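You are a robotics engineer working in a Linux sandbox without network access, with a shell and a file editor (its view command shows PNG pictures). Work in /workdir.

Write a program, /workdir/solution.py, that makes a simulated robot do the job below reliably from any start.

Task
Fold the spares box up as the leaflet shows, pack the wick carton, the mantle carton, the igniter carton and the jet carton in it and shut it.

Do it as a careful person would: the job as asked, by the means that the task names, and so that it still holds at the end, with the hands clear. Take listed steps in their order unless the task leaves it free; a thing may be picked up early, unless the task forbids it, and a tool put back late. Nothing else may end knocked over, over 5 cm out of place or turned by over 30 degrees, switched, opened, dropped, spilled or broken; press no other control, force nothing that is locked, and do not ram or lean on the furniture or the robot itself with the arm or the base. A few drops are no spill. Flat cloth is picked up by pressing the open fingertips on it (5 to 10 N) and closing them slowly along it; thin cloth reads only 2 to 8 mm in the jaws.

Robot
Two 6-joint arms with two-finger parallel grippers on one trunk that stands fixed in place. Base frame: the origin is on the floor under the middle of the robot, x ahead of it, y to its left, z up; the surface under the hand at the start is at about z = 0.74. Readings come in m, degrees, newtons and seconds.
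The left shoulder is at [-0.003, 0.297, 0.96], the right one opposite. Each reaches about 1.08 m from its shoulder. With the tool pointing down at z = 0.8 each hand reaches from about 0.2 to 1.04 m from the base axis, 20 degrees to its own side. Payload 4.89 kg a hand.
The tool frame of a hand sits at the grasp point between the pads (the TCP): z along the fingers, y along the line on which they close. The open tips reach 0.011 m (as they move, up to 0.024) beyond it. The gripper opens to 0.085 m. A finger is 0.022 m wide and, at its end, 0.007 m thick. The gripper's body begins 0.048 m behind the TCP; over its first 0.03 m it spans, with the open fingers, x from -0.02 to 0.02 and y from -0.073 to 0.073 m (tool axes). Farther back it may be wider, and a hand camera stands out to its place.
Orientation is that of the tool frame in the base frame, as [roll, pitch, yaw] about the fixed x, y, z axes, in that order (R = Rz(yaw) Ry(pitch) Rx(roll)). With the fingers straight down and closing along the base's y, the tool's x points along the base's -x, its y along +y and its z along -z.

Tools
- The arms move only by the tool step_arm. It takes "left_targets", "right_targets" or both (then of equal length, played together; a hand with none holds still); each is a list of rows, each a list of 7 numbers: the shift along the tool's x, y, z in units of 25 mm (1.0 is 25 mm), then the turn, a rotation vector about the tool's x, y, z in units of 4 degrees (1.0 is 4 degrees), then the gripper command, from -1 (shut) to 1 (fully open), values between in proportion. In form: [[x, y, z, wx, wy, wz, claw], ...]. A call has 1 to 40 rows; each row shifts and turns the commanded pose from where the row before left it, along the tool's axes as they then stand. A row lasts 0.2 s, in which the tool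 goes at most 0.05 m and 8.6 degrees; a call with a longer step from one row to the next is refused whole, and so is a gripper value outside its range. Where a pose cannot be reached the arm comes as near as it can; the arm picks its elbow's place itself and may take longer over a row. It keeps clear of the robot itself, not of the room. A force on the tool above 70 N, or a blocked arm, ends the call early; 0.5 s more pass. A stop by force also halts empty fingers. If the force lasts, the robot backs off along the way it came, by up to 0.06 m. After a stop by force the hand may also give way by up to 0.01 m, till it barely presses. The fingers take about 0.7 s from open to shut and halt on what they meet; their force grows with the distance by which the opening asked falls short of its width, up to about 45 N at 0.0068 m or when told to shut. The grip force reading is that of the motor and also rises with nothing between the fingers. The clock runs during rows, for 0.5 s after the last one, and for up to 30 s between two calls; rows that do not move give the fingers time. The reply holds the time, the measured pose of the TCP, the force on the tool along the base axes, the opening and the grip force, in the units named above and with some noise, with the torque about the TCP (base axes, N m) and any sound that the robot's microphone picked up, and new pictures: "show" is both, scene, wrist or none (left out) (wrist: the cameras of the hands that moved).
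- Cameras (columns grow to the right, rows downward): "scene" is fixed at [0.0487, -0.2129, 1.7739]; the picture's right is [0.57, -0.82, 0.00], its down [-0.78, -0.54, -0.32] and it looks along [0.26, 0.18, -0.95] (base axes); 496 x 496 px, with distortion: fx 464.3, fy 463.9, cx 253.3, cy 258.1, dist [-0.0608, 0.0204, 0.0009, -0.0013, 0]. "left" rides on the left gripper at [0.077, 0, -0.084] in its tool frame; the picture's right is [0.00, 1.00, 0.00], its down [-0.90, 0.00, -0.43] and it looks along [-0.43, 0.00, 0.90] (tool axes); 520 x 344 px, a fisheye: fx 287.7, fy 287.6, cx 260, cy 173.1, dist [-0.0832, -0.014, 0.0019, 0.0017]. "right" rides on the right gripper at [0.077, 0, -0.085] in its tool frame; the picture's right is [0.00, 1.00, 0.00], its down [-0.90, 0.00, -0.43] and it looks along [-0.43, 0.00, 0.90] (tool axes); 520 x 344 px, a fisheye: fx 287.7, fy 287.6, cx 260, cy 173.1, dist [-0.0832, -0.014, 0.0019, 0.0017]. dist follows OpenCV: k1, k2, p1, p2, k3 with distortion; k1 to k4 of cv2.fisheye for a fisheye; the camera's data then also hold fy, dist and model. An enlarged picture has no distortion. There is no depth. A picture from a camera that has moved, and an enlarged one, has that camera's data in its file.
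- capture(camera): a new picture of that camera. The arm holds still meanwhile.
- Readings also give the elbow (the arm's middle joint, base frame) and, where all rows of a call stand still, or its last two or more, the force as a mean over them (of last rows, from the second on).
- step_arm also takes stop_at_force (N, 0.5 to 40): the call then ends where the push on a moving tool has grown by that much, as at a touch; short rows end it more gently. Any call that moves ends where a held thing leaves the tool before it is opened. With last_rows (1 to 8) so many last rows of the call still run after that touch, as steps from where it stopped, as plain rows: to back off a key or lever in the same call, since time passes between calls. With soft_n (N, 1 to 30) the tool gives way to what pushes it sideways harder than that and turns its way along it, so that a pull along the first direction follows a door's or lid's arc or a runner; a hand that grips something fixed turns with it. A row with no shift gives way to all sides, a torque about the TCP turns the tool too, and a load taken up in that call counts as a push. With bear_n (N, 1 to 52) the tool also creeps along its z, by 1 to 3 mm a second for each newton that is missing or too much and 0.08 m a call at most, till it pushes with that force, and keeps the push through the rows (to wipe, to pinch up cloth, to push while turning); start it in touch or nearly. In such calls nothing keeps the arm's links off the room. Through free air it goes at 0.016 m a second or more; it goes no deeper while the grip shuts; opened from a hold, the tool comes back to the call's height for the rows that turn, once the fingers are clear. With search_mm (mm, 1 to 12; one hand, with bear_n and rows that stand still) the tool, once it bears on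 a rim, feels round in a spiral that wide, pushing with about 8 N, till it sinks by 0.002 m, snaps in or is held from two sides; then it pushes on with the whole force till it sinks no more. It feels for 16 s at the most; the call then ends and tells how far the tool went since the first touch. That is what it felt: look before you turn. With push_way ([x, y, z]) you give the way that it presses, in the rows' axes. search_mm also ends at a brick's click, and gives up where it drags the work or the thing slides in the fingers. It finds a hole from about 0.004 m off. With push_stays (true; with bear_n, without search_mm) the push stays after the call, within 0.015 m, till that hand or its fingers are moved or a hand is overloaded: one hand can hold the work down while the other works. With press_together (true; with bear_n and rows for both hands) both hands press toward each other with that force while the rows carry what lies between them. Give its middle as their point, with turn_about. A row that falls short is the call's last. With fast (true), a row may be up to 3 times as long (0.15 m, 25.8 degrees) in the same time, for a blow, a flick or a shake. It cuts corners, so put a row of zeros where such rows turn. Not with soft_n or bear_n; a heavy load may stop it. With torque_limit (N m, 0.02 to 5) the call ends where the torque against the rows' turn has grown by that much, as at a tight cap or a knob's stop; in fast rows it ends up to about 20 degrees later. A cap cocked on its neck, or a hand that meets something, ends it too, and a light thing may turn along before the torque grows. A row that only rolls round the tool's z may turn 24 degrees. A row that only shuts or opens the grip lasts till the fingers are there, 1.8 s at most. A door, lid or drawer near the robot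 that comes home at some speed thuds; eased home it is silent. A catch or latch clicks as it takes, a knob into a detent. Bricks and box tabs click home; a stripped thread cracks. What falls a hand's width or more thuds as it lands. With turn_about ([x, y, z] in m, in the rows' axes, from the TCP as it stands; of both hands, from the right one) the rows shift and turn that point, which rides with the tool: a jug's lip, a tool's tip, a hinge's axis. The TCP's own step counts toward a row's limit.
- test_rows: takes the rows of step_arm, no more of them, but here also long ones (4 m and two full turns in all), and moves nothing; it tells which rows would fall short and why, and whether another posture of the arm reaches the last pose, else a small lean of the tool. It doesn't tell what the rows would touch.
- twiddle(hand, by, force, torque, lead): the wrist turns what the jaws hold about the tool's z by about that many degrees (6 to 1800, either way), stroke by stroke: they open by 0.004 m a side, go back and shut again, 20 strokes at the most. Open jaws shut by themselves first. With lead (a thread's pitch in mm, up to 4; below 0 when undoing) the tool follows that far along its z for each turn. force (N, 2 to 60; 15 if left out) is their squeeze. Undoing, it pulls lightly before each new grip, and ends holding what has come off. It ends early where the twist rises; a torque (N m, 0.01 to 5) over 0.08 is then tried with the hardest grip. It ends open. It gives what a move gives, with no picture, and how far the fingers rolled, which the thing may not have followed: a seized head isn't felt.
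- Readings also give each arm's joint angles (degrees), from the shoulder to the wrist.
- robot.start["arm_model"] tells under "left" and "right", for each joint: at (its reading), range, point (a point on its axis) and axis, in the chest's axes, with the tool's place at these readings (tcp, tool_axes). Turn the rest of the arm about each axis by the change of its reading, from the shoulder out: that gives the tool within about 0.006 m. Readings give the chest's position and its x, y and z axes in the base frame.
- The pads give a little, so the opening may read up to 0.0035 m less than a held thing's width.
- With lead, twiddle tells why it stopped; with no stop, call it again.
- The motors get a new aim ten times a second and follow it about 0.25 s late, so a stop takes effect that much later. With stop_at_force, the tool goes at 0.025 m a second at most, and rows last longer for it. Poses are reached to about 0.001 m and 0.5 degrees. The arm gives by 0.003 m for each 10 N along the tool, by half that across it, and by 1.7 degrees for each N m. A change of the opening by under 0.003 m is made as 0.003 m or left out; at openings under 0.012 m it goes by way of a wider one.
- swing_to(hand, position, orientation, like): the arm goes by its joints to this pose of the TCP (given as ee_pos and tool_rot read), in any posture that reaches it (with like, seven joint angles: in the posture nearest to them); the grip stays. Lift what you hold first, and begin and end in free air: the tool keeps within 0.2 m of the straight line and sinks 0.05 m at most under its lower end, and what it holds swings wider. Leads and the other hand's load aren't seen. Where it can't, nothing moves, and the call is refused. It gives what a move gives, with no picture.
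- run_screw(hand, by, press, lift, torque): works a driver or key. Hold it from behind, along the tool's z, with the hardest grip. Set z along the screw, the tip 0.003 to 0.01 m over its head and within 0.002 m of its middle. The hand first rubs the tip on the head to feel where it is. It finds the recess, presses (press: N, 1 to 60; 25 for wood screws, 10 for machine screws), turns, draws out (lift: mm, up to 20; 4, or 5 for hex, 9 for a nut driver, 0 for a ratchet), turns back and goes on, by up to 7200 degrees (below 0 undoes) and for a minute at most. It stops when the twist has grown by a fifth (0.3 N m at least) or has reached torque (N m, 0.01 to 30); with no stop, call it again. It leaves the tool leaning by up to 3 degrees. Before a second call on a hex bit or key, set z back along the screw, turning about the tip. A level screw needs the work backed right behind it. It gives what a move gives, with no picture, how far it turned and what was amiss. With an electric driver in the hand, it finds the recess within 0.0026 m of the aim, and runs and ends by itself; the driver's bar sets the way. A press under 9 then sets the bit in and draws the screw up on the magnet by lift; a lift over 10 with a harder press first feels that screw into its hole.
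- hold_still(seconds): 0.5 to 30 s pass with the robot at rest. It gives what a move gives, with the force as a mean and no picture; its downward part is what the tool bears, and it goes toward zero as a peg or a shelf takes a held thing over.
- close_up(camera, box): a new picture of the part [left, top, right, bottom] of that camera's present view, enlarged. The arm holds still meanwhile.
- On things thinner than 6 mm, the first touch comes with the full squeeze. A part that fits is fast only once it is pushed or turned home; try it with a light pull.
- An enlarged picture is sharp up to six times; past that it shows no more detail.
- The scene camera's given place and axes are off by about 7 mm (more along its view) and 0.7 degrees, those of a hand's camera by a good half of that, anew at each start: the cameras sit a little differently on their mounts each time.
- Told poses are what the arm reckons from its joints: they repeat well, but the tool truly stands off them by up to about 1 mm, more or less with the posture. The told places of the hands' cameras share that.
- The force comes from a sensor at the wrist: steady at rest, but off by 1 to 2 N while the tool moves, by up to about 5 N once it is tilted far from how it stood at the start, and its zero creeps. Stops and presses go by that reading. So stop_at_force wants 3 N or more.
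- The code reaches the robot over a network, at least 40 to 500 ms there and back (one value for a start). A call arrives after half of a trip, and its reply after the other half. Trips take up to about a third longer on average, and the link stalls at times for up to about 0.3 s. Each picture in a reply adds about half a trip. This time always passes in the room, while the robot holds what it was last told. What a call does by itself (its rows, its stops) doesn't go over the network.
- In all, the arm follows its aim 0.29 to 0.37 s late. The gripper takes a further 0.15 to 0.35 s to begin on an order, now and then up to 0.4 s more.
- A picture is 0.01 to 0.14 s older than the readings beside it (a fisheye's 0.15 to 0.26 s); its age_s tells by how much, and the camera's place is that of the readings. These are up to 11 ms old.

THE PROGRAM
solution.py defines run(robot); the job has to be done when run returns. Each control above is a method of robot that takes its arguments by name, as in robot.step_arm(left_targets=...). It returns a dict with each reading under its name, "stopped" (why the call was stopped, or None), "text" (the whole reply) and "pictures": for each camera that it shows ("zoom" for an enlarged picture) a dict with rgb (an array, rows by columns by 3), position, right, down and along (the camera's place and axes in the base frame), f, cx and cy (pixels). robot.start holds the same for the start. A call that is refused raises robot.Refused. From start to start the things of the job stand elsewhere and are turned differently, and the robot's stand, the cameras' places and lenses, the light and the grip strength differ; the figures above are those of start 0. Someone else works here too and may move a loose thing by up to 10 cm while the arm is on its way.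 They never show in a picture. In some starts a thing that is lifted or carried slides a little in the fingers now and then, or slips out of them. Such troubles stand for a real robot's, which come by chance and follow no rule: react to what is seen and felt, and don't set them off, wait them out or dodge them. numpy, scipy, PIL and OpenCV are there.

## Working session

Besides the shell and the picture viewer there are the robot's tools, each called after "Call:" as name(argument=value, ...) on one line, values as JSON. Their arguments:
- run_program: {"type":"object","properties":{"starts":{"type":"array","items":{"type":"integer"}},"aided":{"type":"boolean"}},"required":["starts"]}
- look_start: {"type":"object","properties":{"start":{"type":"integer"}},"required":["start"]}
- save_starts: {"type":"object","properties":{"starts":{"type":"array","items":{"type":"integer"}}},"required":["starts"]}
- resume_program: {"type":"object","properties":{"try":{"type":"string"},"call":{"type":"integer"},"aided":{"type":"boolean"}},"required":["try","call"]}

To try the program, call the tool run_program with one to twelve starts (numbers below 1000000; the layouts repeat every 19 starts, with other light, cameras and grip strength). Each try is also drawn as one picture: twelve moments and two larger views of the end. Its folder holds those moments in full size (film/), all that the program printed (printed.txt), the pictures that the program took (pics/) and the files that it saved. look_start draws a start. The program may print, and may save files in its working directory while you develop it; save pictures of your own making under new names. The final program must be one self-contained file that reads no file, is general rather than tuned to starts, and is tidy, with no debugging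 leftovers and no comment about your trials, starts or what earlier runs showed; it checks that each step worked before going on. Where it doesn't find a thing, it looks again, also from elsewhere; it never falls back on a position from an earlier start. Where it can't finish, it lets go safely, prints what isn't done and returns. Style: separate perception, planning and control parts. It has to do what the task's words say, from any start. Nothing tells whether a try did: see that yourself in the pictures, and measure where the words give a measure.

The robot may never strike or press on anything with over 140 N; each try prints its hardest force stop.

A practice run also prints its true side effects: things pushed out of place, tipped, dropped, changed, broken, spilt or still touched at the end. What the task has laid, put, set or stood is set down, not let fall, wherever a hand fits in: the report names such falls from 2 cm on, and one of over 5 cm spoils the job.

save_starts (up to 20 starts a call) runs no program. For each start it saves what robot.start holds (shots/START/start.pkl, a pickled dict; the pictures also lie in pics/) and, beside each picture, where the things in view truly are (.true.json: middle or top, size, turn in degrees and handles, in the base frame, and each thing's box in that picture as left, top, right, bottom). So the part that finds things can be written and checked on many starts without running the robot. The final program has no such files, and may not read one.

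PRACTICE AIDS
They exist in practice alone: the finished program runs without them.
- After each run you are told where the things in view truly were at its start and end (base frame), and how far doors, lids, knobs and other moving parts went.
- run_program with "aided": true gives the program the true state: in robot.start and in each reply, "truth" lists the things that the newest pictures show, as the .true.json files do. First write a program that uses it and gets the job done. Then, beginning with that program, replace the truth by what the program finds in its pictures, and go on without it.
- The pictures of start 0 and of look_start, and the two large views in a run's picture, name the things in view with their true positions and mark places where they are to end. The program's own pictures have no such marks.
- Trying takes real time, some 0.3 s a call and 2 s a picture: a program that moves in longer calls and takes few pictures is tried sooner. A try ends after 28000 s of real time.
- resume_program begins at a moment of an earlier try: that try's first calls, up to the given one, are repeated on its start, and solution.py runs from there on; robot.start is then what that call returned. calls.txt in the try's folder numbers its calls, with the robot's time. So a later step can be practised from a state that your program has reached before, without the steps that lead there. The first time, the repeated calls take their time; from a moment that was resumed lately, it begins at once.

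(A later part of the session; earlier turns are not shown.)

Call:
look_start(start=1)

```text
clock: 0.0
left_ee_pos: [0.5659, 0.2268, 1.0337]
left_tool_rot: [180.0, 0.0, -180.0]
left_contact_force: [0.0, 0.0, 0.0]
left_ft_torque: [0.0, 0.0, 0.0]
left_finger_gap: 0.0853
left_grip_force: 0.0
left_joint angles: [6.6, 6.4, 0.0, 99.4, 105.8, 90.0, 6.6]
left_elbow: [0.1061, 0.408, 1.382]
right_ee_pos: [0.6671, -0.384, 1.0393]
right_tool_rot: [-180.0, -0.1, -180.0]
right_contact_force: [0.0, 0.0, 0.0]
right_ft_torque: [0.0, 0.0, 0.0]
right_finger_gap: 0.0853
right_grip_force: 0.1
right_joint angles: [-9.3, 15.3, 0.0, 87.8, 102.9, 90.0, -9.3]
right_elbow: [0.171, -0.431, 1.3698]
chest position: [0.0001, -0.0001, 0.9599]
chest axes: [[1.0, 0.0, 0.0], [0.0, 1.0, 0.0], [0.0, 0.0, 1.0]]
pictures: runs/002_start1/pics/000_scene.png, runs/002_start1/pics/000_right.png, runs/002_start1/pics/000_left.png
```

```bash
cd /workdir; cat > solution.py <<'E'
import numpy as np, os, sys
def run(robot):
    print(os.getcwd(), os.listdir('.'), __file__, sys.path)
    print([m for m in dir(robot) if not m.startswith('_')])
    print(os.path.exists('/workdir/shots'))
    r=robot.close_up(camera='scene', box=[155,75,350,235])
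    print(r['text'], {k:v for k,v in r['pictures']['zoom'].items() if k!='rgb'}, r['pictures']['zoom']['rgb'].shape)
    r=robot.close_up(camera='scene', box=[160,105,250,195])
    r=robot.close_up(camera='scene', box=[250,95,340,185])
    r=robot.close_up(camera='scene', box=[170,150,260,240])
    r=robot.close_up(camera='scene', box=[50,220,290,400])
    r=robot.close_up(camera='scene', box=[200,225,300,350])
    r=robot.close_up(camera='scene', box=[50,260,180,390])
    print(r.keys())
    for t in r.get('truth',[]): print(t)
E
```

```text
(no output)
```

Call:
run_program(starts=[1], aided=true)

```text
start 1: the program ran to its end; ended at 4 s after 7 calls; force stops 0; side effects: none; picture: runs/003_start1/film.png
truly, at the start (base frame, m): spares box middle [0.446, 0.158, 0.741], turned 5.0 degrees; wick carton middle [0.553, -0.18, 0.759], turned -86.0 degrees; spares box inside top [0.446, 0.16, 0.743], turned 5.0 degrees; mantle carton middle [0.486, -0.184, 0.759], turned -86.0 degrees; igniter carton middle [0.414, -0.189, 0.759], turned -86.0 degrees; jet carton middle [0.346, -0.194, 0.759], turned -86.0 degrees; spares box right back ear middle [0.548, 0.283, 0.741], turned to 0.0 degrees (shut 90.0, open 0.0); spares box right side middle [0.558, 0.167, 0.741], turned to 0.0 degrees (shut 90.0, open 0.0); spares box back wall middle [0.437, 0.275, 0.741], turned to -0.0 degrees (shut 90.0, open 0.0); spares box right lid wing middle [0.53, 0.397, 0.741], turned to 0.0 degrees (shut 90.0, open 0.0); spares box right front ear middle [0.567, 0.049, 0.741], turned to 0.0 degrees (shut 90.0, open 0.0); spares box lid middle [0.428, 0.386, 0.741], turned to 0.0 degrees (shut 90.0, open 0.0); spares box front wall middle [0.455,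 0.041, 0.741], turned to -0.0 degrees (shut 90.0, open 0.0); spares box wall top middle [0.457, 0.018, 0.741], turned to 0.0 degrees (shut 90.0, open 0.0); spares box left back ear middle [0.326, 0.265, 0.741], turned to 0.0 degrees (shut 90.0, open 0.0); spares box left side middle [0.335, 0.149, 0.741], turned to 0.0 degrees (shut 90.0, open 0.0)
truly, at the end (base frame, m): spares box middle [0.446, 0.158, 0.741], turned 5.0 degrees; wick carton middle [0.553, -0.18, 0.759], turned -86.0 degrees; spares box inside top [0.446, 0.16, 0.743], turned 5.0 degrees; mantle carton middle [0.486, -0.184, 0.759], turned -86.0 degrees; igniter carton middle [0.414, -0.189, 0.759], turned -86.0 degrees; jet carton middle [0.346, -0.194, 0.759], turned -86.0 degrees; spares box right back ear middle [0.548, 0.283, 0.741], turned to 0.0 degrees (shut 90.0, open 0.0); spares box right side middle [0.558, 0.167, 0.741], turned to 0.0 degrees (shut 90.0, open 0.0); spares box back wall middle [0.437, 0.275, 0.741], turned to -0.0 degrees (shut 90.0, open 0.0); spares box right lid wing middle [0.53, 0.397, 0.741], turned to 0.0 degrees (shut 90.0, open 0.0); spares box right front ear middle [0.567, 0.049, 0.741], turned to 0.0 degrees (shut 90.0, open 0.0); spares box lid middle [0.428, 0.386, 0.741], turned to 0.0 degrees (shut 90.0, open 0.0); spares box front wall middle [0.455, 0.041, 0.741], turned to -0.0 degrees (shut 90.0, open 0.0); spares box wall top middle [0.457, 0.018, 0.741], turned to 0.0 degrees (shut 90.0, open 0.0); spares box left back ear middle [0.326, 0.265, 0.741], turned to 0.0 degrees (shut 90.0, open 0.0); spares box left side middle [0.335, 0.149, 0.741], turned to 0.0 degrees (shut 90.0, open 0.0)
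truly, parts that move: spares box right back ear turns from 90 (shut) to 0 (open) degrees: 0 at the start, 0 to 0 on the way, 0 at the end; spares box right side turns from 90 (shut) to 0 (open) degrees: 0 at the start, 0 to 0 on the way, 0 at the end; spares box back wall turns from 90 (shut) to 0 (open) degrees: -0 at the start, -0 to -0 on the way, -0 at the end; spares box right lid wing turns from 90 (shut) to 0 (open) degrees: 0 at the start, 0 to 0 on the way, 0 at the end; spares box right front ear turns from 90 (shut) to 0 (open) degrees: 0 at the start, 0 to 0 on the way, 0 at the end; spares box lid turns from 90 (shut) to 0 (open) degrees: 0 at the start, 0 to 0 on the way, 0 at the end; spares box front wall turns from 90 (shut) to 0 (open) degrees: -0 at the start, -0 to -0 on the way, -0 at the end; spares box wall top turns from 90 (shut) to 0 (open) degrees: 0 at the start, 0 to 0 on the way, 0 at the end

{'name': 'spares box inside', 'top': [0.446, 0.16, 0.743], 'size': [0.156, 0.156], 'yaw': 5.0}
{'name': 'mantle carton', 'centre': [0.486, -0.184, 0.759], 'size': [0.056, 0.044, 0.017], 'yaw': -86.0, 'tilt': 0, 'foot_top_z': [0.751, 0.768]}
{'name': 'igniter carton', 'centre': [0.414, -0.189, 0.759], 'size': [0.058, 0.032, 0.017], 'yaw': -86.0, 'tilt': 0, 'foot_top_z': [0.751, 0.768]}
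{'name': 'jet carton', 'centre': [0.346, -0.194, 0.759], 'size': [0.044, 0.036, 0.017], 'yaw': -86.0, 'tilt': 0, 'foot_top_z': [0.751, 0.768]}
{'name': 'spares box right back ear', 'centre': [0.548, 0.283, 0.741], 'handles': [[0.543, 0.299, 0.741]], 'moves': 'turns', 'axis': [1.0, 0.08, 0.0], 'pivot': [0.551, 0.26, 0.741], 'now': 0.0, 'shut_open': [90.0, 0.0]}
{'name': 'spares box right side', 'centre': [0.558, 0.167, 0.741], 'moves': 'turns', 'axis': [0.08, -1.0, 0.0], 'pivot': [0.538, 0.165, 0.741], 'now': 0.0, 'shut_open': [90.0, 0.0]}
{'name': 'spares box back wall', 'centre': [0.437, 0.275, 0.741], 'moves': 'turns', 'axis': [1.0, 0.08, 0.0], 'pivot': [0.439, 0.254, 0.741], 'now': -0.0, 'shut_open': [90.0, 0.0]}
{'name': 'spares box right lid wing', 'centre': [0.53, 0.397, 0.741], 'handles': [[0.539, 0.406, 0.741]], 'moves': 'turns', 'axis': [0.08, -1.0, 0.0], 'pivot': [0.515, 0.393, 0.741], 'now': 0.0, 'shut_open': [90.0, 0.0]}
{'name': 'spares box right front ear', 'centre': [0.567, 0.049, 0.741], 'handles': [[0.564, 0.029, 0.741]], 'moves': 'turns', 'axis': [-1.0, -0.08, 0.0], 'pivot': [0.566, 0.074, 0.741], 'now': 0.0, 'shut_open': [90.0, 0.0]}
{'name': 'spares box lid', 'centre': [0.428, 0.386, 0.741], 'moves': 'turns', 'axis': [1.0, 0.08, 0.0], 'pivot': [0.436, 0.295, 0.741], 'now': 0.0, 'shut_open': [90.0, 0.0]}
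{'name': 'spares box front wall', 'centre': [0.455, 0.041, 0.741], 'moves': 'turns', 'axis': [-1.0, -0.08, 0.0], 'pivot': [0.454, 0.062, 0.741], 'now': -0.0, 'shut_open': [90.0, 0.0]}
{'name': 'spares box wall top', 'centre': [0.457, 0.018, 0.741], 'moves': 'turns', 'axis': [-1.0, -0.08, 0.0], 'pivot': [0.457, 0.021, 0.741], 'now': 0.0, 'shut_open': [90.0, 0.0]}
{'name': 'spares box left back ear', 'centre': [0.326, 0.265, 0.741], 'handles': [[0.333, 0.283, 0.741]], 'moves': 'turns', 'axis': [1.0, 0.08, 0.0], 'pivot': [0.327, 0.242, 0.741], 'now': 0.0, 'shut_open': [90.0, 0.0]}
{'name': 'spares box left side', 'centre': [0.335, 0.149, 0.741], 'moves': 'turns', 'axis': [-0.08, 1.0, 0.0], 'pivot': [0.355, 0.151, 0.741], 'now': 0.0, 'shut_open': [90.0, 0.0]}
```

```bash
cd /workdir; ls runs/003_start1 runs/003_start1/*; head -c 2500 runs/003_start1/printed.txt; cat runs/003_start1/calls.txt
```

```text
runs/003_start1/calls.txt
runs/003_start1/film.png
runs/003_start1/printed.txt
runs/003_start1/solution.py

runs/003_start1:
calls.txt
film
film.png
pics
printed.txt
solution.py

runs/003_start1/film:
00_0s.png
01_0s.png
02_0s.png
03_0s.png
04_0s.png
05_0s.png
06_4s.png
07_4s.png
08_4s.png
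09_4s.png
10_4s.png
11_4s.png

runs/003_start1/pics:
000_left.json
000_left.png
000_right.json
000_right.png
000_scene.json
000_scene.png
001_zoom.json
001_zoom.png
002_zoom.json
002_zoom.png
003_zoom.json
003_zoom.png
004_zoom.json
004_zoom.png
005_zoom.json
005_zoom.png
006_zoom.json
006_zoom.png
007_zoom.json
007_zoom.png
['Refused', 'start']
True
2.51 times; it has an f, cx and cy of its own {'position': array([0.0945, 0.1262, 1.8612]), 'right': array([-0.2214, -0.9752,  0.    ]), 'down': array([-0.9031,  0.205 , -0.3773]), 'along': array([ 0.3679, -0.0835, -0.9261]), 'f': 1199.4, 'cx': 249.5, 'cy': 510.2, 'age_s': 0.02} (496, 496, 3)
dict_keys(['stopped', 'text', '3.74 times; it has an f, cx and cy of its own', 'truth', 'pictures'])
{'name': 'spares box', 'centre': [0.446, 0.158, 0.741], 'size': [0.183, 0.193, 0.003], 'yaw': 5.0, 'tilt': 0, 'foot_top_z': [0.74, 0.743]}
{'name': 'wick carton', 'centre': [0.553, -0.18, 0.759], 'size': [0.1, 0.026, 0.017], 'yaw': -86.0, 'tilt': 0, 'foot_top_z': [0.751, 0.768]}
{'name': 'spares box inside', 'top': [0.446, 0.16, 0.743], 'size': [0.156, 0.156], 'yaw': 5.0}
{'name': 'mantle carton', 'centre': [0.486, -0.184, 0.759], 'size': [0.056, 0.044, 0.017], 'yaw': -86.0, 'tilt': 0, 'foot_top_z': [0.751, 0.768]}
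{'name': 'igniter carton', 'centre': [0.414, -0.189, 0.759], 'size': [0.058, 0.032, 0.017], 'yaw': -86.0, 'tilt': 0, 'foot_top_z': [0.751, 0.768]}
{'name': 'jet carton', 'centre': [0.346, -0.194, 0.759], 'size': [0.044, 0.036, 0.017], 'yaw': -86.0, 'tilt': 0, 'foot_top_z': [0.751, 0.768]}
{'name': 'spares box right back ear', 'centre': [0.548, 0.283, 0.741], 'handles': [[0.543, 0.299, 0.741]], 'moves': 'turns', 'axis': [1.0, 0.08, 0.0], 'pivot': [0.551, 0.26, 0.741], 'now': 0.0, 'shut_open': [90.0, 0.0]}
{'name': 'spares box right side', 'centre': [0.558, 0.167, 0.741], 'moves': 'turns', 'axis': [0.08, -1.0, 0.0], 'pivot': [0.538, 0.165, 0.741], 'now': 0.0, 'shut_open': [90.0, 0.0]}
{'name': 'spares box back wall', 'centre': [0.437, 0.275, 0.741], 'moves': 'turns', 'axis': [1.0, 0.08, 0.0], 'pivot': [0.439, 0.254, 0.741], 'now': -0.0, 'shut_open': [90.0, 0.0]}
{'name': 'spares box right lid wing', 'centre': [0.53, 0.397, 0.741], 'handles': [[0.539, 0.406, 0.741]], 'moves': 'turns', 'axis': [0.08, -1.0, 0.0], 'pivot': [0.515, 0.393, 0.741], 'now': 0.0, 'shut_open': [91 0.2 s close_up
2 0.7 s close_up
3 1.3 s close_up
4 1.9 s close_up
5 2.4 s close_up
6 3.0 s close_up
7 3.5 s close_up
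```

```bash
cd /workdir; python3 -c "
import cv2,numpy as np
ims=[cv2.imread(f'runs/003_start1/pics/00{i}_zoom.png') for i in range(1,8)]
ims=[cv2.resize(i,None,fx=1.5,fy=1.5,interpolation=cv2.INTER_CUBIC) for i in ims]
print([i.shape for i in ims])
cv2.imwrite('v/a.png',np.vstack([np.hstack(ims[:2]),np.hstack(ims[2:4])]))
cv2.imwrite('v/b.png',np.vstack([np.hstack(ims[4:6]),np.hstack([ims[6],ims[6]*0])]))
"
```

```text
[(744, 744, 3), (744, 744, 3), (744, 744, 3), (744, 744, 3), (744, 744, 3), (744, 744, 3), (744, 744, 3)]
```

View /workdir/v/a.png

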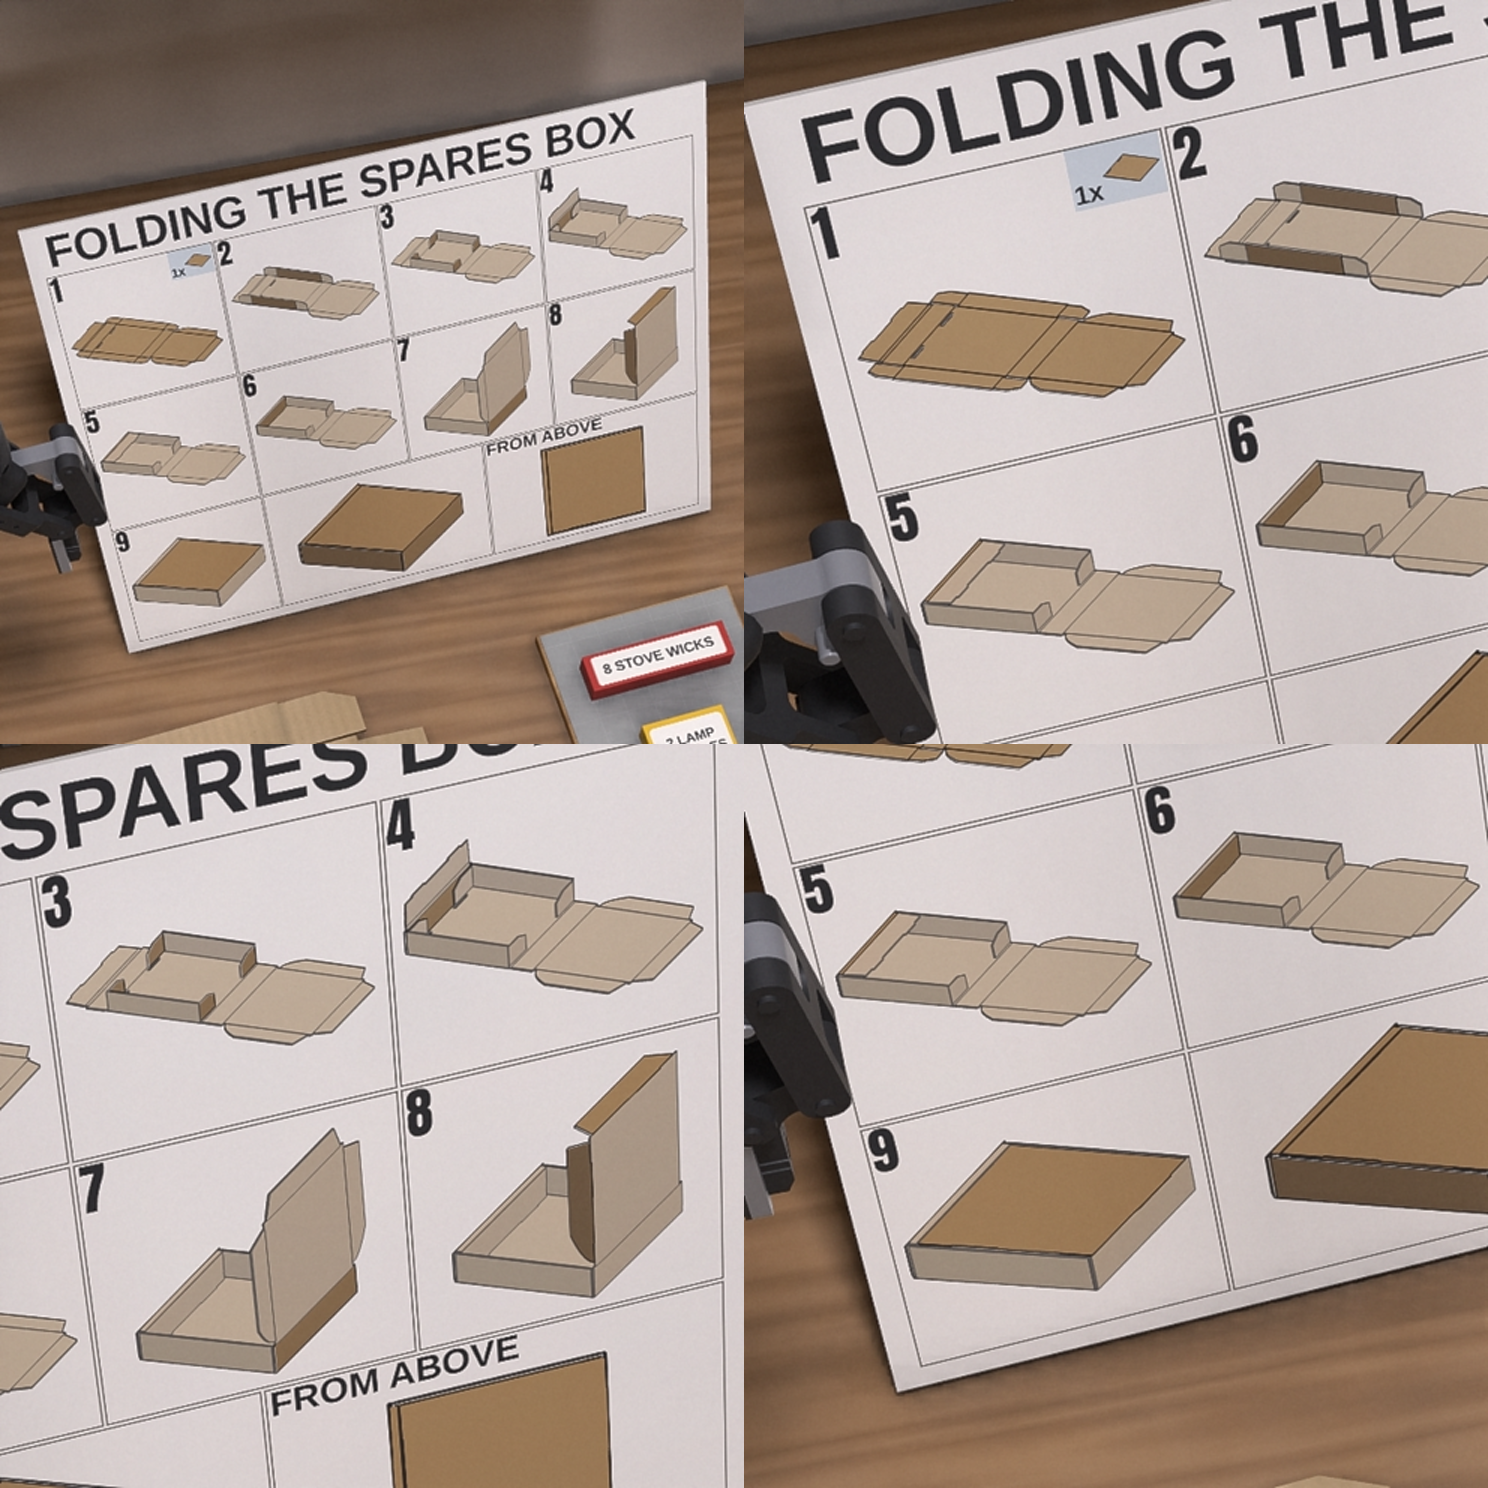

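View /workdir/v/b.png

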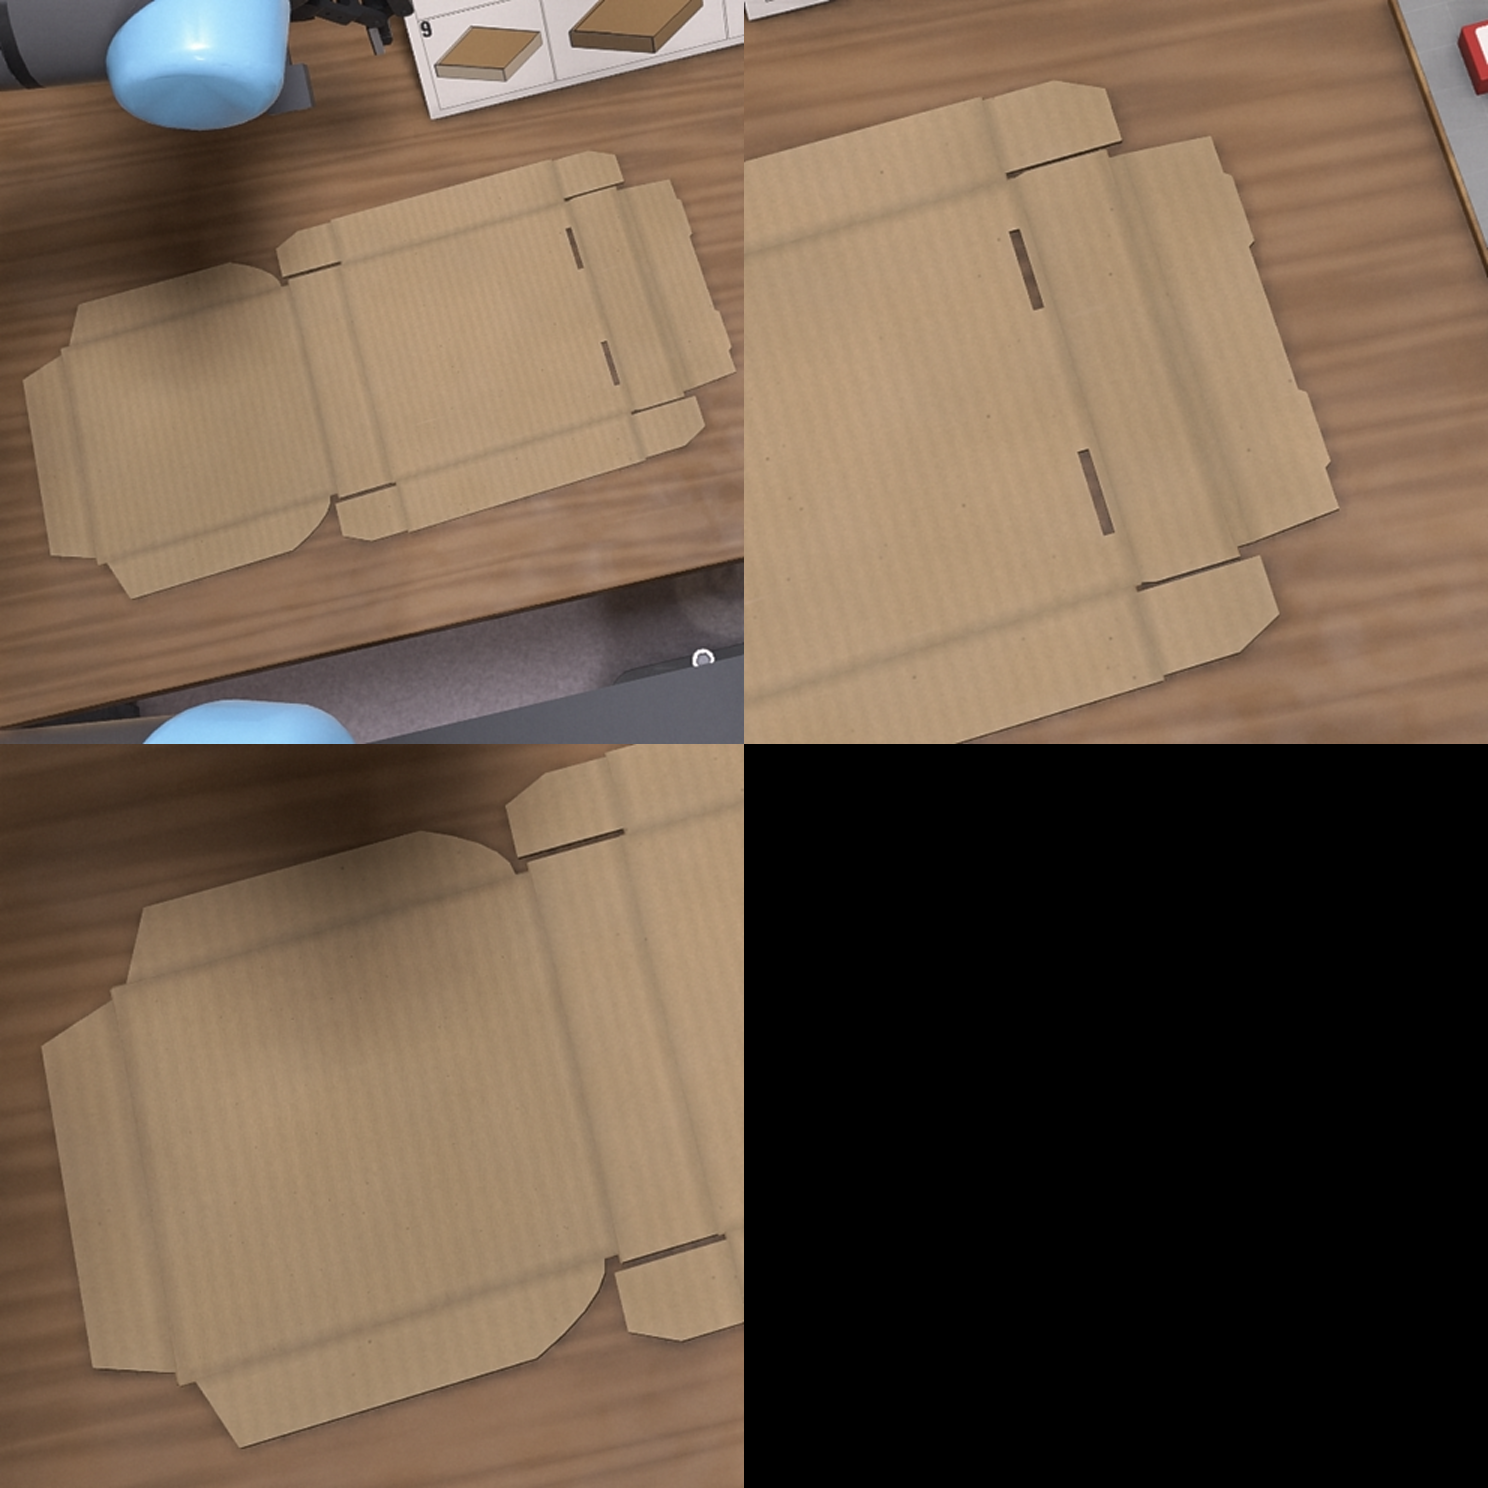

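```bash
mkdir -p /workdir/dev; cd /workdir; cat > dev/lib.py <<'E'
import numpy as np, cv2, json, os, pickle
from scipy.spatial.transform import Rotation as Rot
np.set_printoptions(precision=4, suppress=True, linewidth=180)
DOWN=np.diag([-1.,1,-1])
def rot(ax,deg):
    v={'x':[1,0,0],'y':[0,1,0],'z':[0,0,1]}[ax] if isinstance(ax,str) else ax
    v=np.array(v,float); return Rot.from_rotvec(v/np.linalg.norm(v)*np.radians(deg)).as_matrix()
def V(*a): return np.array(a,float)
class Ctl:
    def __init__(s,robot):
        s.r=robot; s.last=robot.start; s.cmd={}; s.grip={}; s.truth={}; s.n=0
        s.absorb(robot.start)
        if 'left_ee_pos' not in robot.start: s.absorb(robot.hold_still(seconds=0.5))
        for h in('left','right'):
            s.sync(h); g=s.last[h+'_finger_gap']; s.grip[h]=float(np.clip(g/0.085*2-1,-1,1)) if g>0.003 else -1.
    def absorb(s,r):
        if 'left_ee_pos' in r: s.last=r
        for t in r.get('truth',[]) or []: s.truth[t['name'].replace('spares box ','')]=t
        s.fresh=[t['name'].replace('spares box ','') for t in r.get('truth',[]) or []]
        return r
    def meas(s,h):
        return np.array(s.last[h+'_ee_pos']),Rot.from_euler('xyz',s.last[h+'_tool_rot'],degrees=True).as_matrix()
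    def sync(s,h): s.cmd[h]=s.meas(h)
    def F(s,h): return np.array(s.last[h+'_contact_force'])
    def go(s,left=None,right=None,step=0.03,turn=7,tag='',still=0,**kw):
        "left/right: lists of (pos,R,grip)"
        W={h:w for h,w in(('left',left),('right',right)) if w is not None}
        W={h:([w] if isinstance(w,tuple) else w) for h,w in W.items()}
        n=len(next(iter(W.values()))); rows={h:[] for h in W}; cur={h:s.cmd[h] for h in W}; grip=dict(s.grip)
        for i in range(n):
            k=1; tg={}
            for h in W:
                p,R,g=W[h][i]; p0,R0=cur[h]
                p=p0 if p is None else np.array(p); R=R0 if R is None else R; g=grip[h] if g is None else g
                rv=Rot.from_matrix(R0.T@R).as_rotvec(); tg[h]=(p0,R0,p,rv,g)
                k=max(k,int(np.ceil(np.linalg.norm(p-p0)/step-1e-6)),int(np.ceil(np.degrees(np.linalg.norm(rv))/turn-1e-6)))
            for h,(p0,R0,p,rv,g) in tg.items():
                for j in range(k):
                    Rj=R0@Rot.from_rotvec(rv*j/k).as_matrix()
                    rows[h].append([*(Rj.T@(p-p0)/k/0.025),*(np.degrees(rv)/k/4),g])
                cur[h]=(p,R0@Rot.from_rotvec(rv).as_matrix()); grip[h]=g
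        for h in W: rows[h]+=[[0]*6+[grip[h]]]*still
        N=len(rows[h]); show=kw.pop('show',None)
        for a in range(0,N,40):
            k=dict(kw)
            if show and a+40>=N: k['show']=show
            r=s.absorb(s.r.step_arm(**{h+'_targets':[[float(x) for x in q] for q in rows[h][a:a+40]] for h in W},**k))
            if r['stopped']: break
        s.grip=grip
        for h in W:
            if r['stopped'] or 'bear_n' in kw or 'soft_n' in kw: s.sync(h)
            else: s.cmd[h]=cur[h]
        out=f"[{tag}] t={r['clock']:.0f} "
        for h in W:
            p,R=s.meas(h); out+=f"{h[0]}: err={np.round((p-cur[h][0])*1000,1)} a={np.degrees(Rot.from_matrix(R.T@cur[h][1]).magnitude()):.1f} z={p[2]:.4f} F={s.F(h)} gap={r[h+'_finger_gap']} "
        extra=[l for l in r['text'].split('\n') if not l.startswith(('left_','right_','clock','chest'))]
        print(out,r['stopped'] or '',extra or '')
        return r
    def angles(s):
        print('   ',{k:s.truth[k]['now'] for k in s.fresh if 'now' in s.truth[k]}, [ (t['centre'],t['yaw'],t['tilt']) for k,t in s.truth.items() if k=='spares box'])
    def project(s,cam,P):
        d=np.array(P)-cam['position']; x,y,z=d@cam['right'],d@cam['down'],d@cam['along']
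        return np.array([cam['cx']+cam['f']*x/z,cam['cy']+cam['f']*y/z])
    def zoom(s,P,half=60):
        if not hasattr(s,'scene'):
            s.scene=s.r.start.get('pictures',{}).get('scene') or s.absorb(s.r.capture(camera='scene'))['pictures']['scene']
        u=np.clip(s.project(s.scene,P),half,495-half)
        r=s.absorb(s.r.close_up(camera='scene',box=[int(u[0]-half),int(u[1]-half),int(u[0]+half),int(u[1]+half)])); s.angles(); return r
class Box:
    def __init__(s,x,y,yaw): s.o=V(x,y,0.74); s.R=rot('z',yaw)
    def p(s,x,y,z): return s.o+s.R@V(x,y,z)
    def pose(s,tip,R,g=-1,off=(0,0,0.024)):
        R=s.R@R; return (s.p(*tip)-R@V(*off),R,g)
E
cat > solution.py <<'E'
import sys; sys.path.insert(0,'/workdir/dev')
from lib import *
def run(robot):
    c=Ctl(robot); B=Box(0.446,0.158,5)
    # left: holder leaning to +y ; right: works on right side
    RL=rot('x',-35)@rot('z',90)@DOWN
    RR=rot('z',90)@DOWN
    c.go(left=B.pose((0,0.07,0.15),RL),right=B.pose((0.05,-0.15,0.25),RR),tag='pre',show='scene')
    print(c.last['text'])
    c.go(left=B.pose((0,0.07,0.025),RL),right=B.pose((0.145,-0.03,0.08),RR),tag='pre2')
    c.go(right=B.pose((0.145,-0.03,0.01),RR),tag='pre3',still=2)
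    c.go(right=B.pose((0.145,-0.03,-0.01),RR),tag='touch',stop_at_force=3,step=0.001)
    c.go(right=(None,None,None),tag='still',still=3)
    c.go(right=(None,None,None),tag='still',still=3)
    c.go(right=(c.cmd['right'][0]+V(0,0,0.001),None,None),tag='up1',still=3)
    c.go(right=(c.cmd['right'][0]+V(0,0,0.001),None,None),tag='up1',still=3)
    c.go(right=(c.cmd['right'][0]+V(0,0,0.001),None,None),tag='up1',still=3)
    c.go(left=B.pose((0,0.07,-0.01),RL),tag='touchL',stop_at_force=10,step=0.002)
    c.go(left=(None,None,None),tag='still',still=3,show='both')
    c.zoom(B.p(0.05,0,0.03),70)
E
```

```text
(no output)
```

Call:
run_program(starts=[1], aided=true)

```text
start 1: the program ran to its end; ended at 28 s after 12 calls; force stops 0; side effects: spares box is still touched; picture: runs/004_start1/film.png
truly, at the start (base frame, m): spares box middle [0.446, 0.158, 0.741], turned 5.0 degrees; wick carton middle [0.553, -0.18, 0.759], turned -86.0 degrees; spares box inside top [0.446, 0.16, 0.743], turned 5.0 degrees; mantle carton middle [0.486, -0.184, 0.759], turned -86.0 degrees; igniter carton middle [0.414, -0.189, 0.759], turned -86.0 degrees; jet carton middle [0.346, -0.194, 0.759], turned -86.0 degrees; spares box right back ear middle [0.548, 0.283, 0.741], turned to 0.0 degrees (shut 90.0, open 0.0); spares box right side middle [0.558, 0.167, 0.741], turned to 0.0 degrees (shut 90.0, open 0.0); spares box back wall middle [0.437, 0.275, 0.741], turned to -0.0 degrees (shut 90.0, open 0.0); spares box right lid wing middle [0.53, 0.397, 0.741], turned to 0.0 degrees (shut 90.0, open 0.0); spares box right front ear middle [0.567, 0.049, 0.741], turned to 0.0 degrees (shut 90.0, open 0.0); spares box lid middle [0.428, 0.386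, 0.741], turned to 0.0 degrees (shut 90.0, open 0.0); spares box front wall middle [0.455, 0.041, 0.741], turned to -0.0 degrees (shut 90.0, open 0.0); spares box wall top middle [0.457, 0.018, 0.741], turned to 0.0 degrees (shut 90.0, open 0.0); spares box left back ear middle [0.326, 0.265, 0.741], turned to 0.0 degrees (shut 90.0, open 0.0); spares box left side middle [0.335, 0.149, 0.741], turned to 0.0 degrees (shut 90.0, open 0.0)
truly, at the end (base frame, m): spares box middle [0.446, 0.158, 0.741], turned 5.0 degrees; wick carton middle [0.553, -0.18, 0.759], turned -86.0 degrees; spares box inside top [0.446, 0.16, 0.743], turned 5.0 degrees; mantle carton middle [0.486, -0.184, 0.759], turned -86.0 degrees; igniter carton middle [0.414, -0.189, 0.759], turned -86.0 degrees; jet carton middle [0.346, -0.194, 0.759], turned -86.0 degrees; spares box back wall middle [0.437, 0.275, 0.741], turned to 0.0 degrees (shut 90.0, open 0.0); spares box right side middle [0.558, 0.167, 0.742], turned to 0.0 degrees (shut 90.0, open 0.0); spares box right front ear middle [0.567, 0.049, 0.742], turned to 0.0 degrees (shut 90.0, open 0.0); spares box left back ear middle [0.326, 0.265, 0.742], turned to 0.0 degrees (shut 90.0, open 0.0); spares box right back ear middle [0.548, 0.283, 0.742], turned to 0.0 degrees (shut 90.0, open 0.0); spares box left side middle [0.335, 0.149, 0.742], turned to 0.0 degrees (shut 90.0, open 0.0); spares box lid middle [0.428, 0.386, 0.741], turned to -0.0 degrees (shut 90.0, open 0.0); spares box front wall middle [0.455, 0.041, 0.742], turned to 0.0 degrees (shut 90.0, open 0.0); spares box left lid wing middle [0.326, 0.381, 0.741], turned to 0.0 degrees (shut 90.0, open 0.0); spares box right lid wing middle [0.53, 0.397, 0.741],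 turned to 0.0 degrees (shut 90.0, open 0.0)
truly, parts that move: spares box right back ear turns from 90 (shut) to 0 (open) degrees: 0 at the start, 0 to 0 on the way, 0 at the end; spares box right side turns from 90 (shut) to 0 (open) degrees: 0 at the start, 0 to 0 on the way, 0 at the end; spares box back wall turns from 90 (shut) to 0 (open) degrees: -0 at the start, -0 to -0 on the way, 0 at the end; spares box right lid wing turns from 90 (shut) to 0 (open) degrees: 0 at the start, 0 to 0 on the way, 0 at the end; spares box right front ear turns from 90 (shut) to 0 (open) degrees: 0 at the start, 0 to 0 on the way, 0 at the end; spares box lid turns from 90 (shut) to 0 (open) degrees: 0 at the start, 0 to 0 on the way, -0 at the end; spares box front wall turns from 90 (shut) to 0 (open) degrees: -0 at the start, -0 to -0 on the way, 0 at the end; spares box wall top turns from 90 (shut) to 0 (open) degrees: 0 at the start, 0 to 0 on the way, 0 at the end
0.0, 1.0]]
[pre2] t=7 l: err=[ 0.2 -0.5  0.1] a=0.2 z=0.7848 F=[-0.1 -1.9  0.7] gap=0.0 r: err=[ 1.  -0.4 -0.2] a=0.3 z=0.8438 F=[-0.7  0.1  0.2] gap=0.0   ["left joints allow a turn about the tool's z of: [250.0, -90.0]", "right joints allow a turn about the tool's z of: [230.0, -110.0]"]
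[pre3] t=9 r: err=[0.8 0.  0.5] a=0.4 z=0.7745 F=[-0.7  0.4  0.3] gap=0.0   ["right joints allow a turn about the tool's z of: [230.0, -110.0]"]
[touch] t=13 r: err=[1.  0.1 8.8] a=0.3 z=0.7628 F=[-0.9 -0.2  1.2] gap=0.0  stopped in row 15 (right hand): the force on the tool changed by as much as was asked; the commanded pose now lies on the row's line, as far along as the tool got ["right joints allow a turn about the tool's z of: [230.0, -110.0]", "stopped in row 15 (right hand): the force on the tool changed by as much as was asked; the commanded pose now lies on the row's line, as far along as the tool got"]
[still] t=14 r: err=[0. 0. 0.] a=0.1 z=0.7628 F=[-1.1 -0.1  0.8] gap=0.0   ["right joints allow a turn about the tool's z of: [230.0, -110.0]"]
[still] t=16 r: err=[0. 0. 0.] a=0.1 z=0.7628 F=[-1.   0.   0.7] gap=0.0   ["right joints allow a turn about the tool's z of: [230.0, -110.0]"]
[up1] t=18 r: err=[-0.4  0.1  0.1] a=0.1 z=0.7639 F=[-0.7 -0.2  0.3] gap=0.0   ["right joints allow a turn about the tool's z of: [230.0, -110.0]"]
[up1] t=20 r: err=[-0.3  0.   0. ] a=0.1 z=0.7648 F=[-0.4 -0.5  0.5] gap=0.0   ["right joints allow a turn about the tool's z of: [230.0, -110.0]"]
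[up1] t=22 r: err=[-0.3  0.2  0. ] a=0.1 z=0.7658 F=[-0.6 -0.4  0.3] gap=0.0   ["right joints allow a turn about the tool's z of: [230.0, -110.0]"]
[touchL] t=25 l: err=[ 0.1 -0.3 19.1] a=0.2 z=0.7688 F=[-0.6 -1.9  2.5] gap=0.0  stopped in row 12 (left hand): the force on the tool changed by as much as was asked; the commanded pose now lies on the row's line, as far along as the tool got ["left joints allow a turn about the tool's z of: [250.0, -90.0]", "stopped in row 12 (left hand): the force on the tool changed by as much as was asked; the commanded pose now lies on the row's line, as far along as the tool got"]
[still] t=27 l: err=[0. 0. 0.] a=0.1 z=0.7688 F=[-0.4 -1.7  2. ] gap=0.0   ["left joints allow a turn about the tool's z of: [250.0, -90.0]"]
    {'back wall': 0.0, 'right side': 0.0, 'right front ear': 0.0, 'left back ear': 0.0, 'right back ear': 0.0, 'left side': 0.0, 'lid': -0.0, 'front wall': 0.0, 'left lid wing': 0.0, 'right lid wing': 0.0} [([0.446, 0.158, 0.741], 5.0, 0)]
```

```bash
cd /workdir; cat > dev/mont.py <<'E'
import sys,cv2,numpy as np,glob
# usage: mont.py run [pattern] [cols] [scale] [last n]
run=sorted(glob.glob('/workdir/runs/'+sys.argv[1]+'*'))[-1]
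pat=sys.argv[2] if len(sys.argv)>2 else '*'
cols=int(sys.argv[3]) if len(sys.argv)>3 else 3
sc=float(sys.argv[4]) if len(sys.argv)>4 else 1
fs=sorted(sum([glob.glob(run+'/pics/'+p+'.png') for p in pat.split(',')],[]))
if len(sys.argv)>5:
    a=sys.argv[5].split(':'); fs=fs[slice(*[int(x) if x else None for x in a])]
ims=[cv2.imread(f) for f in fs]
H=max(i.shape[0] for i in ims);W=max(i.shape[1] for i in ims)
out=np.zeros((-(-len(ims)//cols)*H,cols*W,3),np.uint8)
for k,(f,i) in enumerate(zip(fs,ims)):
    cv2.putText(i,f.split('/')[-1][:-4],(4,18),0,0.6,(0,255,0),2)
    out[k//cols*H:k//cols*H+i.shape[0],k%cols*W:k%cols*W+i.shape[1]]=i
cv2.imwrite('/workdir/v/m.png',cv2.resize(out,None,fx=sc,fy=sc,interpolation=cv2.INTER_AREA if sc<1 else cv2.INTER_CUBIC)); print(run,len(fs))
E
python3 dev/mont.py 004 '*' 2 1.2 -4:; head -c 1500 runs/004*/printed.txt
```

```text
/workdir/runs/004_start1 4
[pre] t=4 l: err=[-0.6 -0.2  0.3] a=0.3 z=0.9100 F=[ 0.  -1.5  1. ] gap=0.0 r: err=[-0.2  0.4 -0.5] a=0.3 z=1.0135 F=[-0.9 -0.3  0. ] gap=0.0   ["left joints allow a turn about the tool's z of: [250.0, -90.0]", "right joints allow a turn about the tool's z of: [230.0, -110.0]"]
clock: 3.8
left_ee_pos: [0.4381, 0.2412, 0.91]
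left_tool_rot: [179.9, -35.3, -84.8]
left_contact_force: [0.0, -1.5, 1.0]
left_ft_torque: [0.24, -0.03, -0.02]
left_finger_gap: 0.0
left_grip_force: 24.1
left_joint angles: [-15.2, -6.4, 0.0, 138.4, 124.9, 55.4, 77.8]
left_elbow: [0.016, 0.4009, 1.3819]
right_ee_pos: [0.5087, 0.0133, 1.0135]
right_tool_rot: [-179.8, -0.2, -85.2]
right_contact_force: [-0.9, -0.3, 0.0]
right_ft_torque: [0.07, -0.12, 0.01]
right_finger_gap: 0.0
right_grip_force: 23.9
right_joint angles: [31.7, 18.2, 0.0, 87.8, 106.0, 90.3, -63.1]
right_elbow: [0.169, -0.344, 1.364]
left joints allow a turn about the tool's z of: [250.0, -90.0]
right joints allow a turn about the tool's z of: [230.0, -110.0]
chest position: [-0.0, -0.0001, 0.9599]
chest axes: [[1.0, 0.0001, 0.0001], [-0.0001, 1.0, 0.0], [-0.0001, 0.0, 1.0]]
[pre2] t=7 l: err=[ 0.2 -0.5  0.1] a=0.2 z=0.7848 F=[-0.1 -1.9  0.7] gap=0.0 r: err=[ 1.  -0.4 -0.2] a=0.3 z=0.8438 F=[-0.7  0.1  0.2] gap=0.0   ["left joints allow a turn about the tool's z of: [250.0, -90.0]", "right joints allow a turn about the tool's z of: [230.0, -110.0]"]
[pre3] t=9 r: err=[0.8 0.  0.5] a=0.4 z=0.7745 F=[-0.7  0.4  0.3] gap=0.0   ["right joints allow
```

View /workdir/v/m.png

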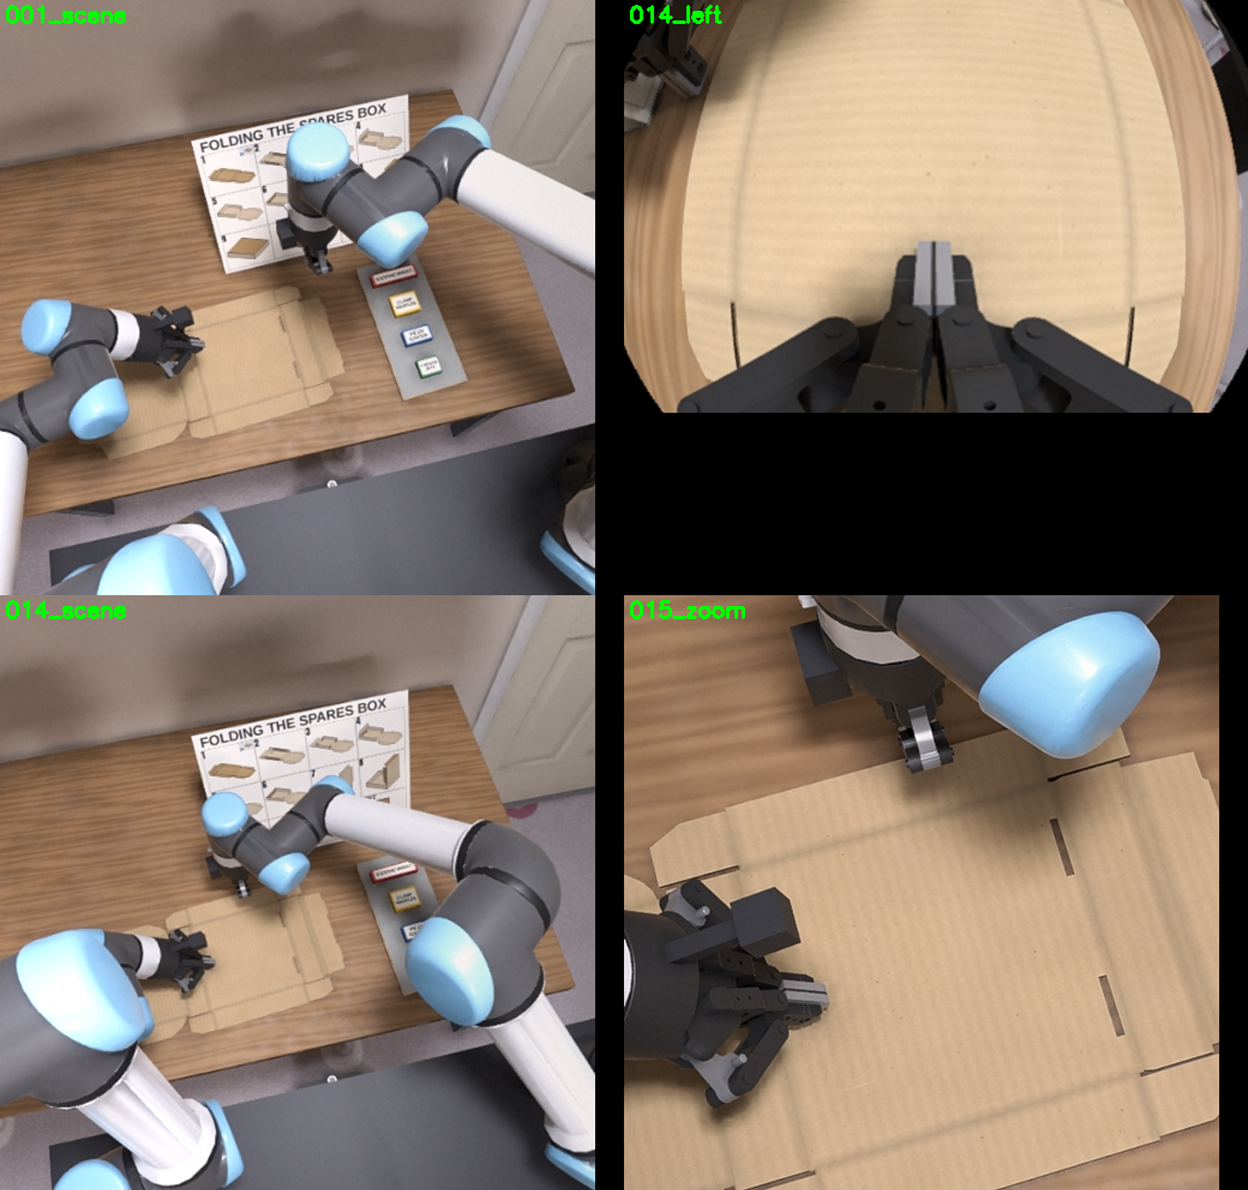

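```bash
cd /workdir; sed -i "s/if not l.startswith(('left_','right_','clock','chest'))\]/if not l.startswith(('left','right','clock','chest','stopped'))]/; s/print(out,r\['stopped'\] or '',extra or '')/print(out,(r['stopped'] or '')[:75],extra or '')/; s/off=(0,0,0.024)/off=(0,0,0.0228)/" dev/lib.py
cat > solution.py <<'E'
import sys; sys.path.insert(0,'/workdir/dev')
from lib import *
def run(robot):
    c=Ctl(robot); B=Box(0.446,0.158,5)
    RR=rot('z',90)@DOWN
    c.go(left=(c.cmd['left'][0]+V(0,0,-0.005),None,None),tag='press',still=3)
    c.go(right=B.pose((0.145,-0.03,0.0006),RR),tag='low',still=3)
    for x in (0.141,0.140,0.139,0.138):
        c.go(right=B.pose((x,-0.03,0.0006),RR),tag=f'x{x}',still=3)
    L=0.041; d=0.1380-0.0915-L
    for th in (5,10,20,40,60):
        t=np.radians(th)
        c.go(right=B.pose((0.0915+L*np.cos(t)+d,-0.03,0.0006+L*np.sin(t)*0.8),RR),tag=f'th{th}',still=3,step=0.003)
        if th in(10,40): c.zoom(B.p(0.05,0,0.03),70)
    for x in (0.11,0.10):
        c.go(right=B.pose((x,-0.03,0.03),RR),tag=f'x{x}',still=3,step=0.005)
    c.zoom(B.p(0.05,0,0.03),70)
    c.go(right=B.pose((0.15,-0.03,0.03),RR),tag=f'back',still=3,step=0.005)
    c.zoom(B.p(0.05,0,0.03),70)
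    for x in (0.085,0.075,0.065):
        c.go(right=B.pose((x,-0.03,0.03),RR),tag=f'x{x}',still=3,step=0.005)
        c.zoom(B.p(0.05,0,0.03),70)
        c.go(right=B.pose((0.15,-0.03,0.03),RR),tag=f'back',still=3,step=0.01)
        c.zoom(B.p(0.05,0,0.03),70)
    robot.hold_still(seconds=20)
    c.zoom(B.p(0.05,0,0.03),70)
E
```

```text
(no output)
```

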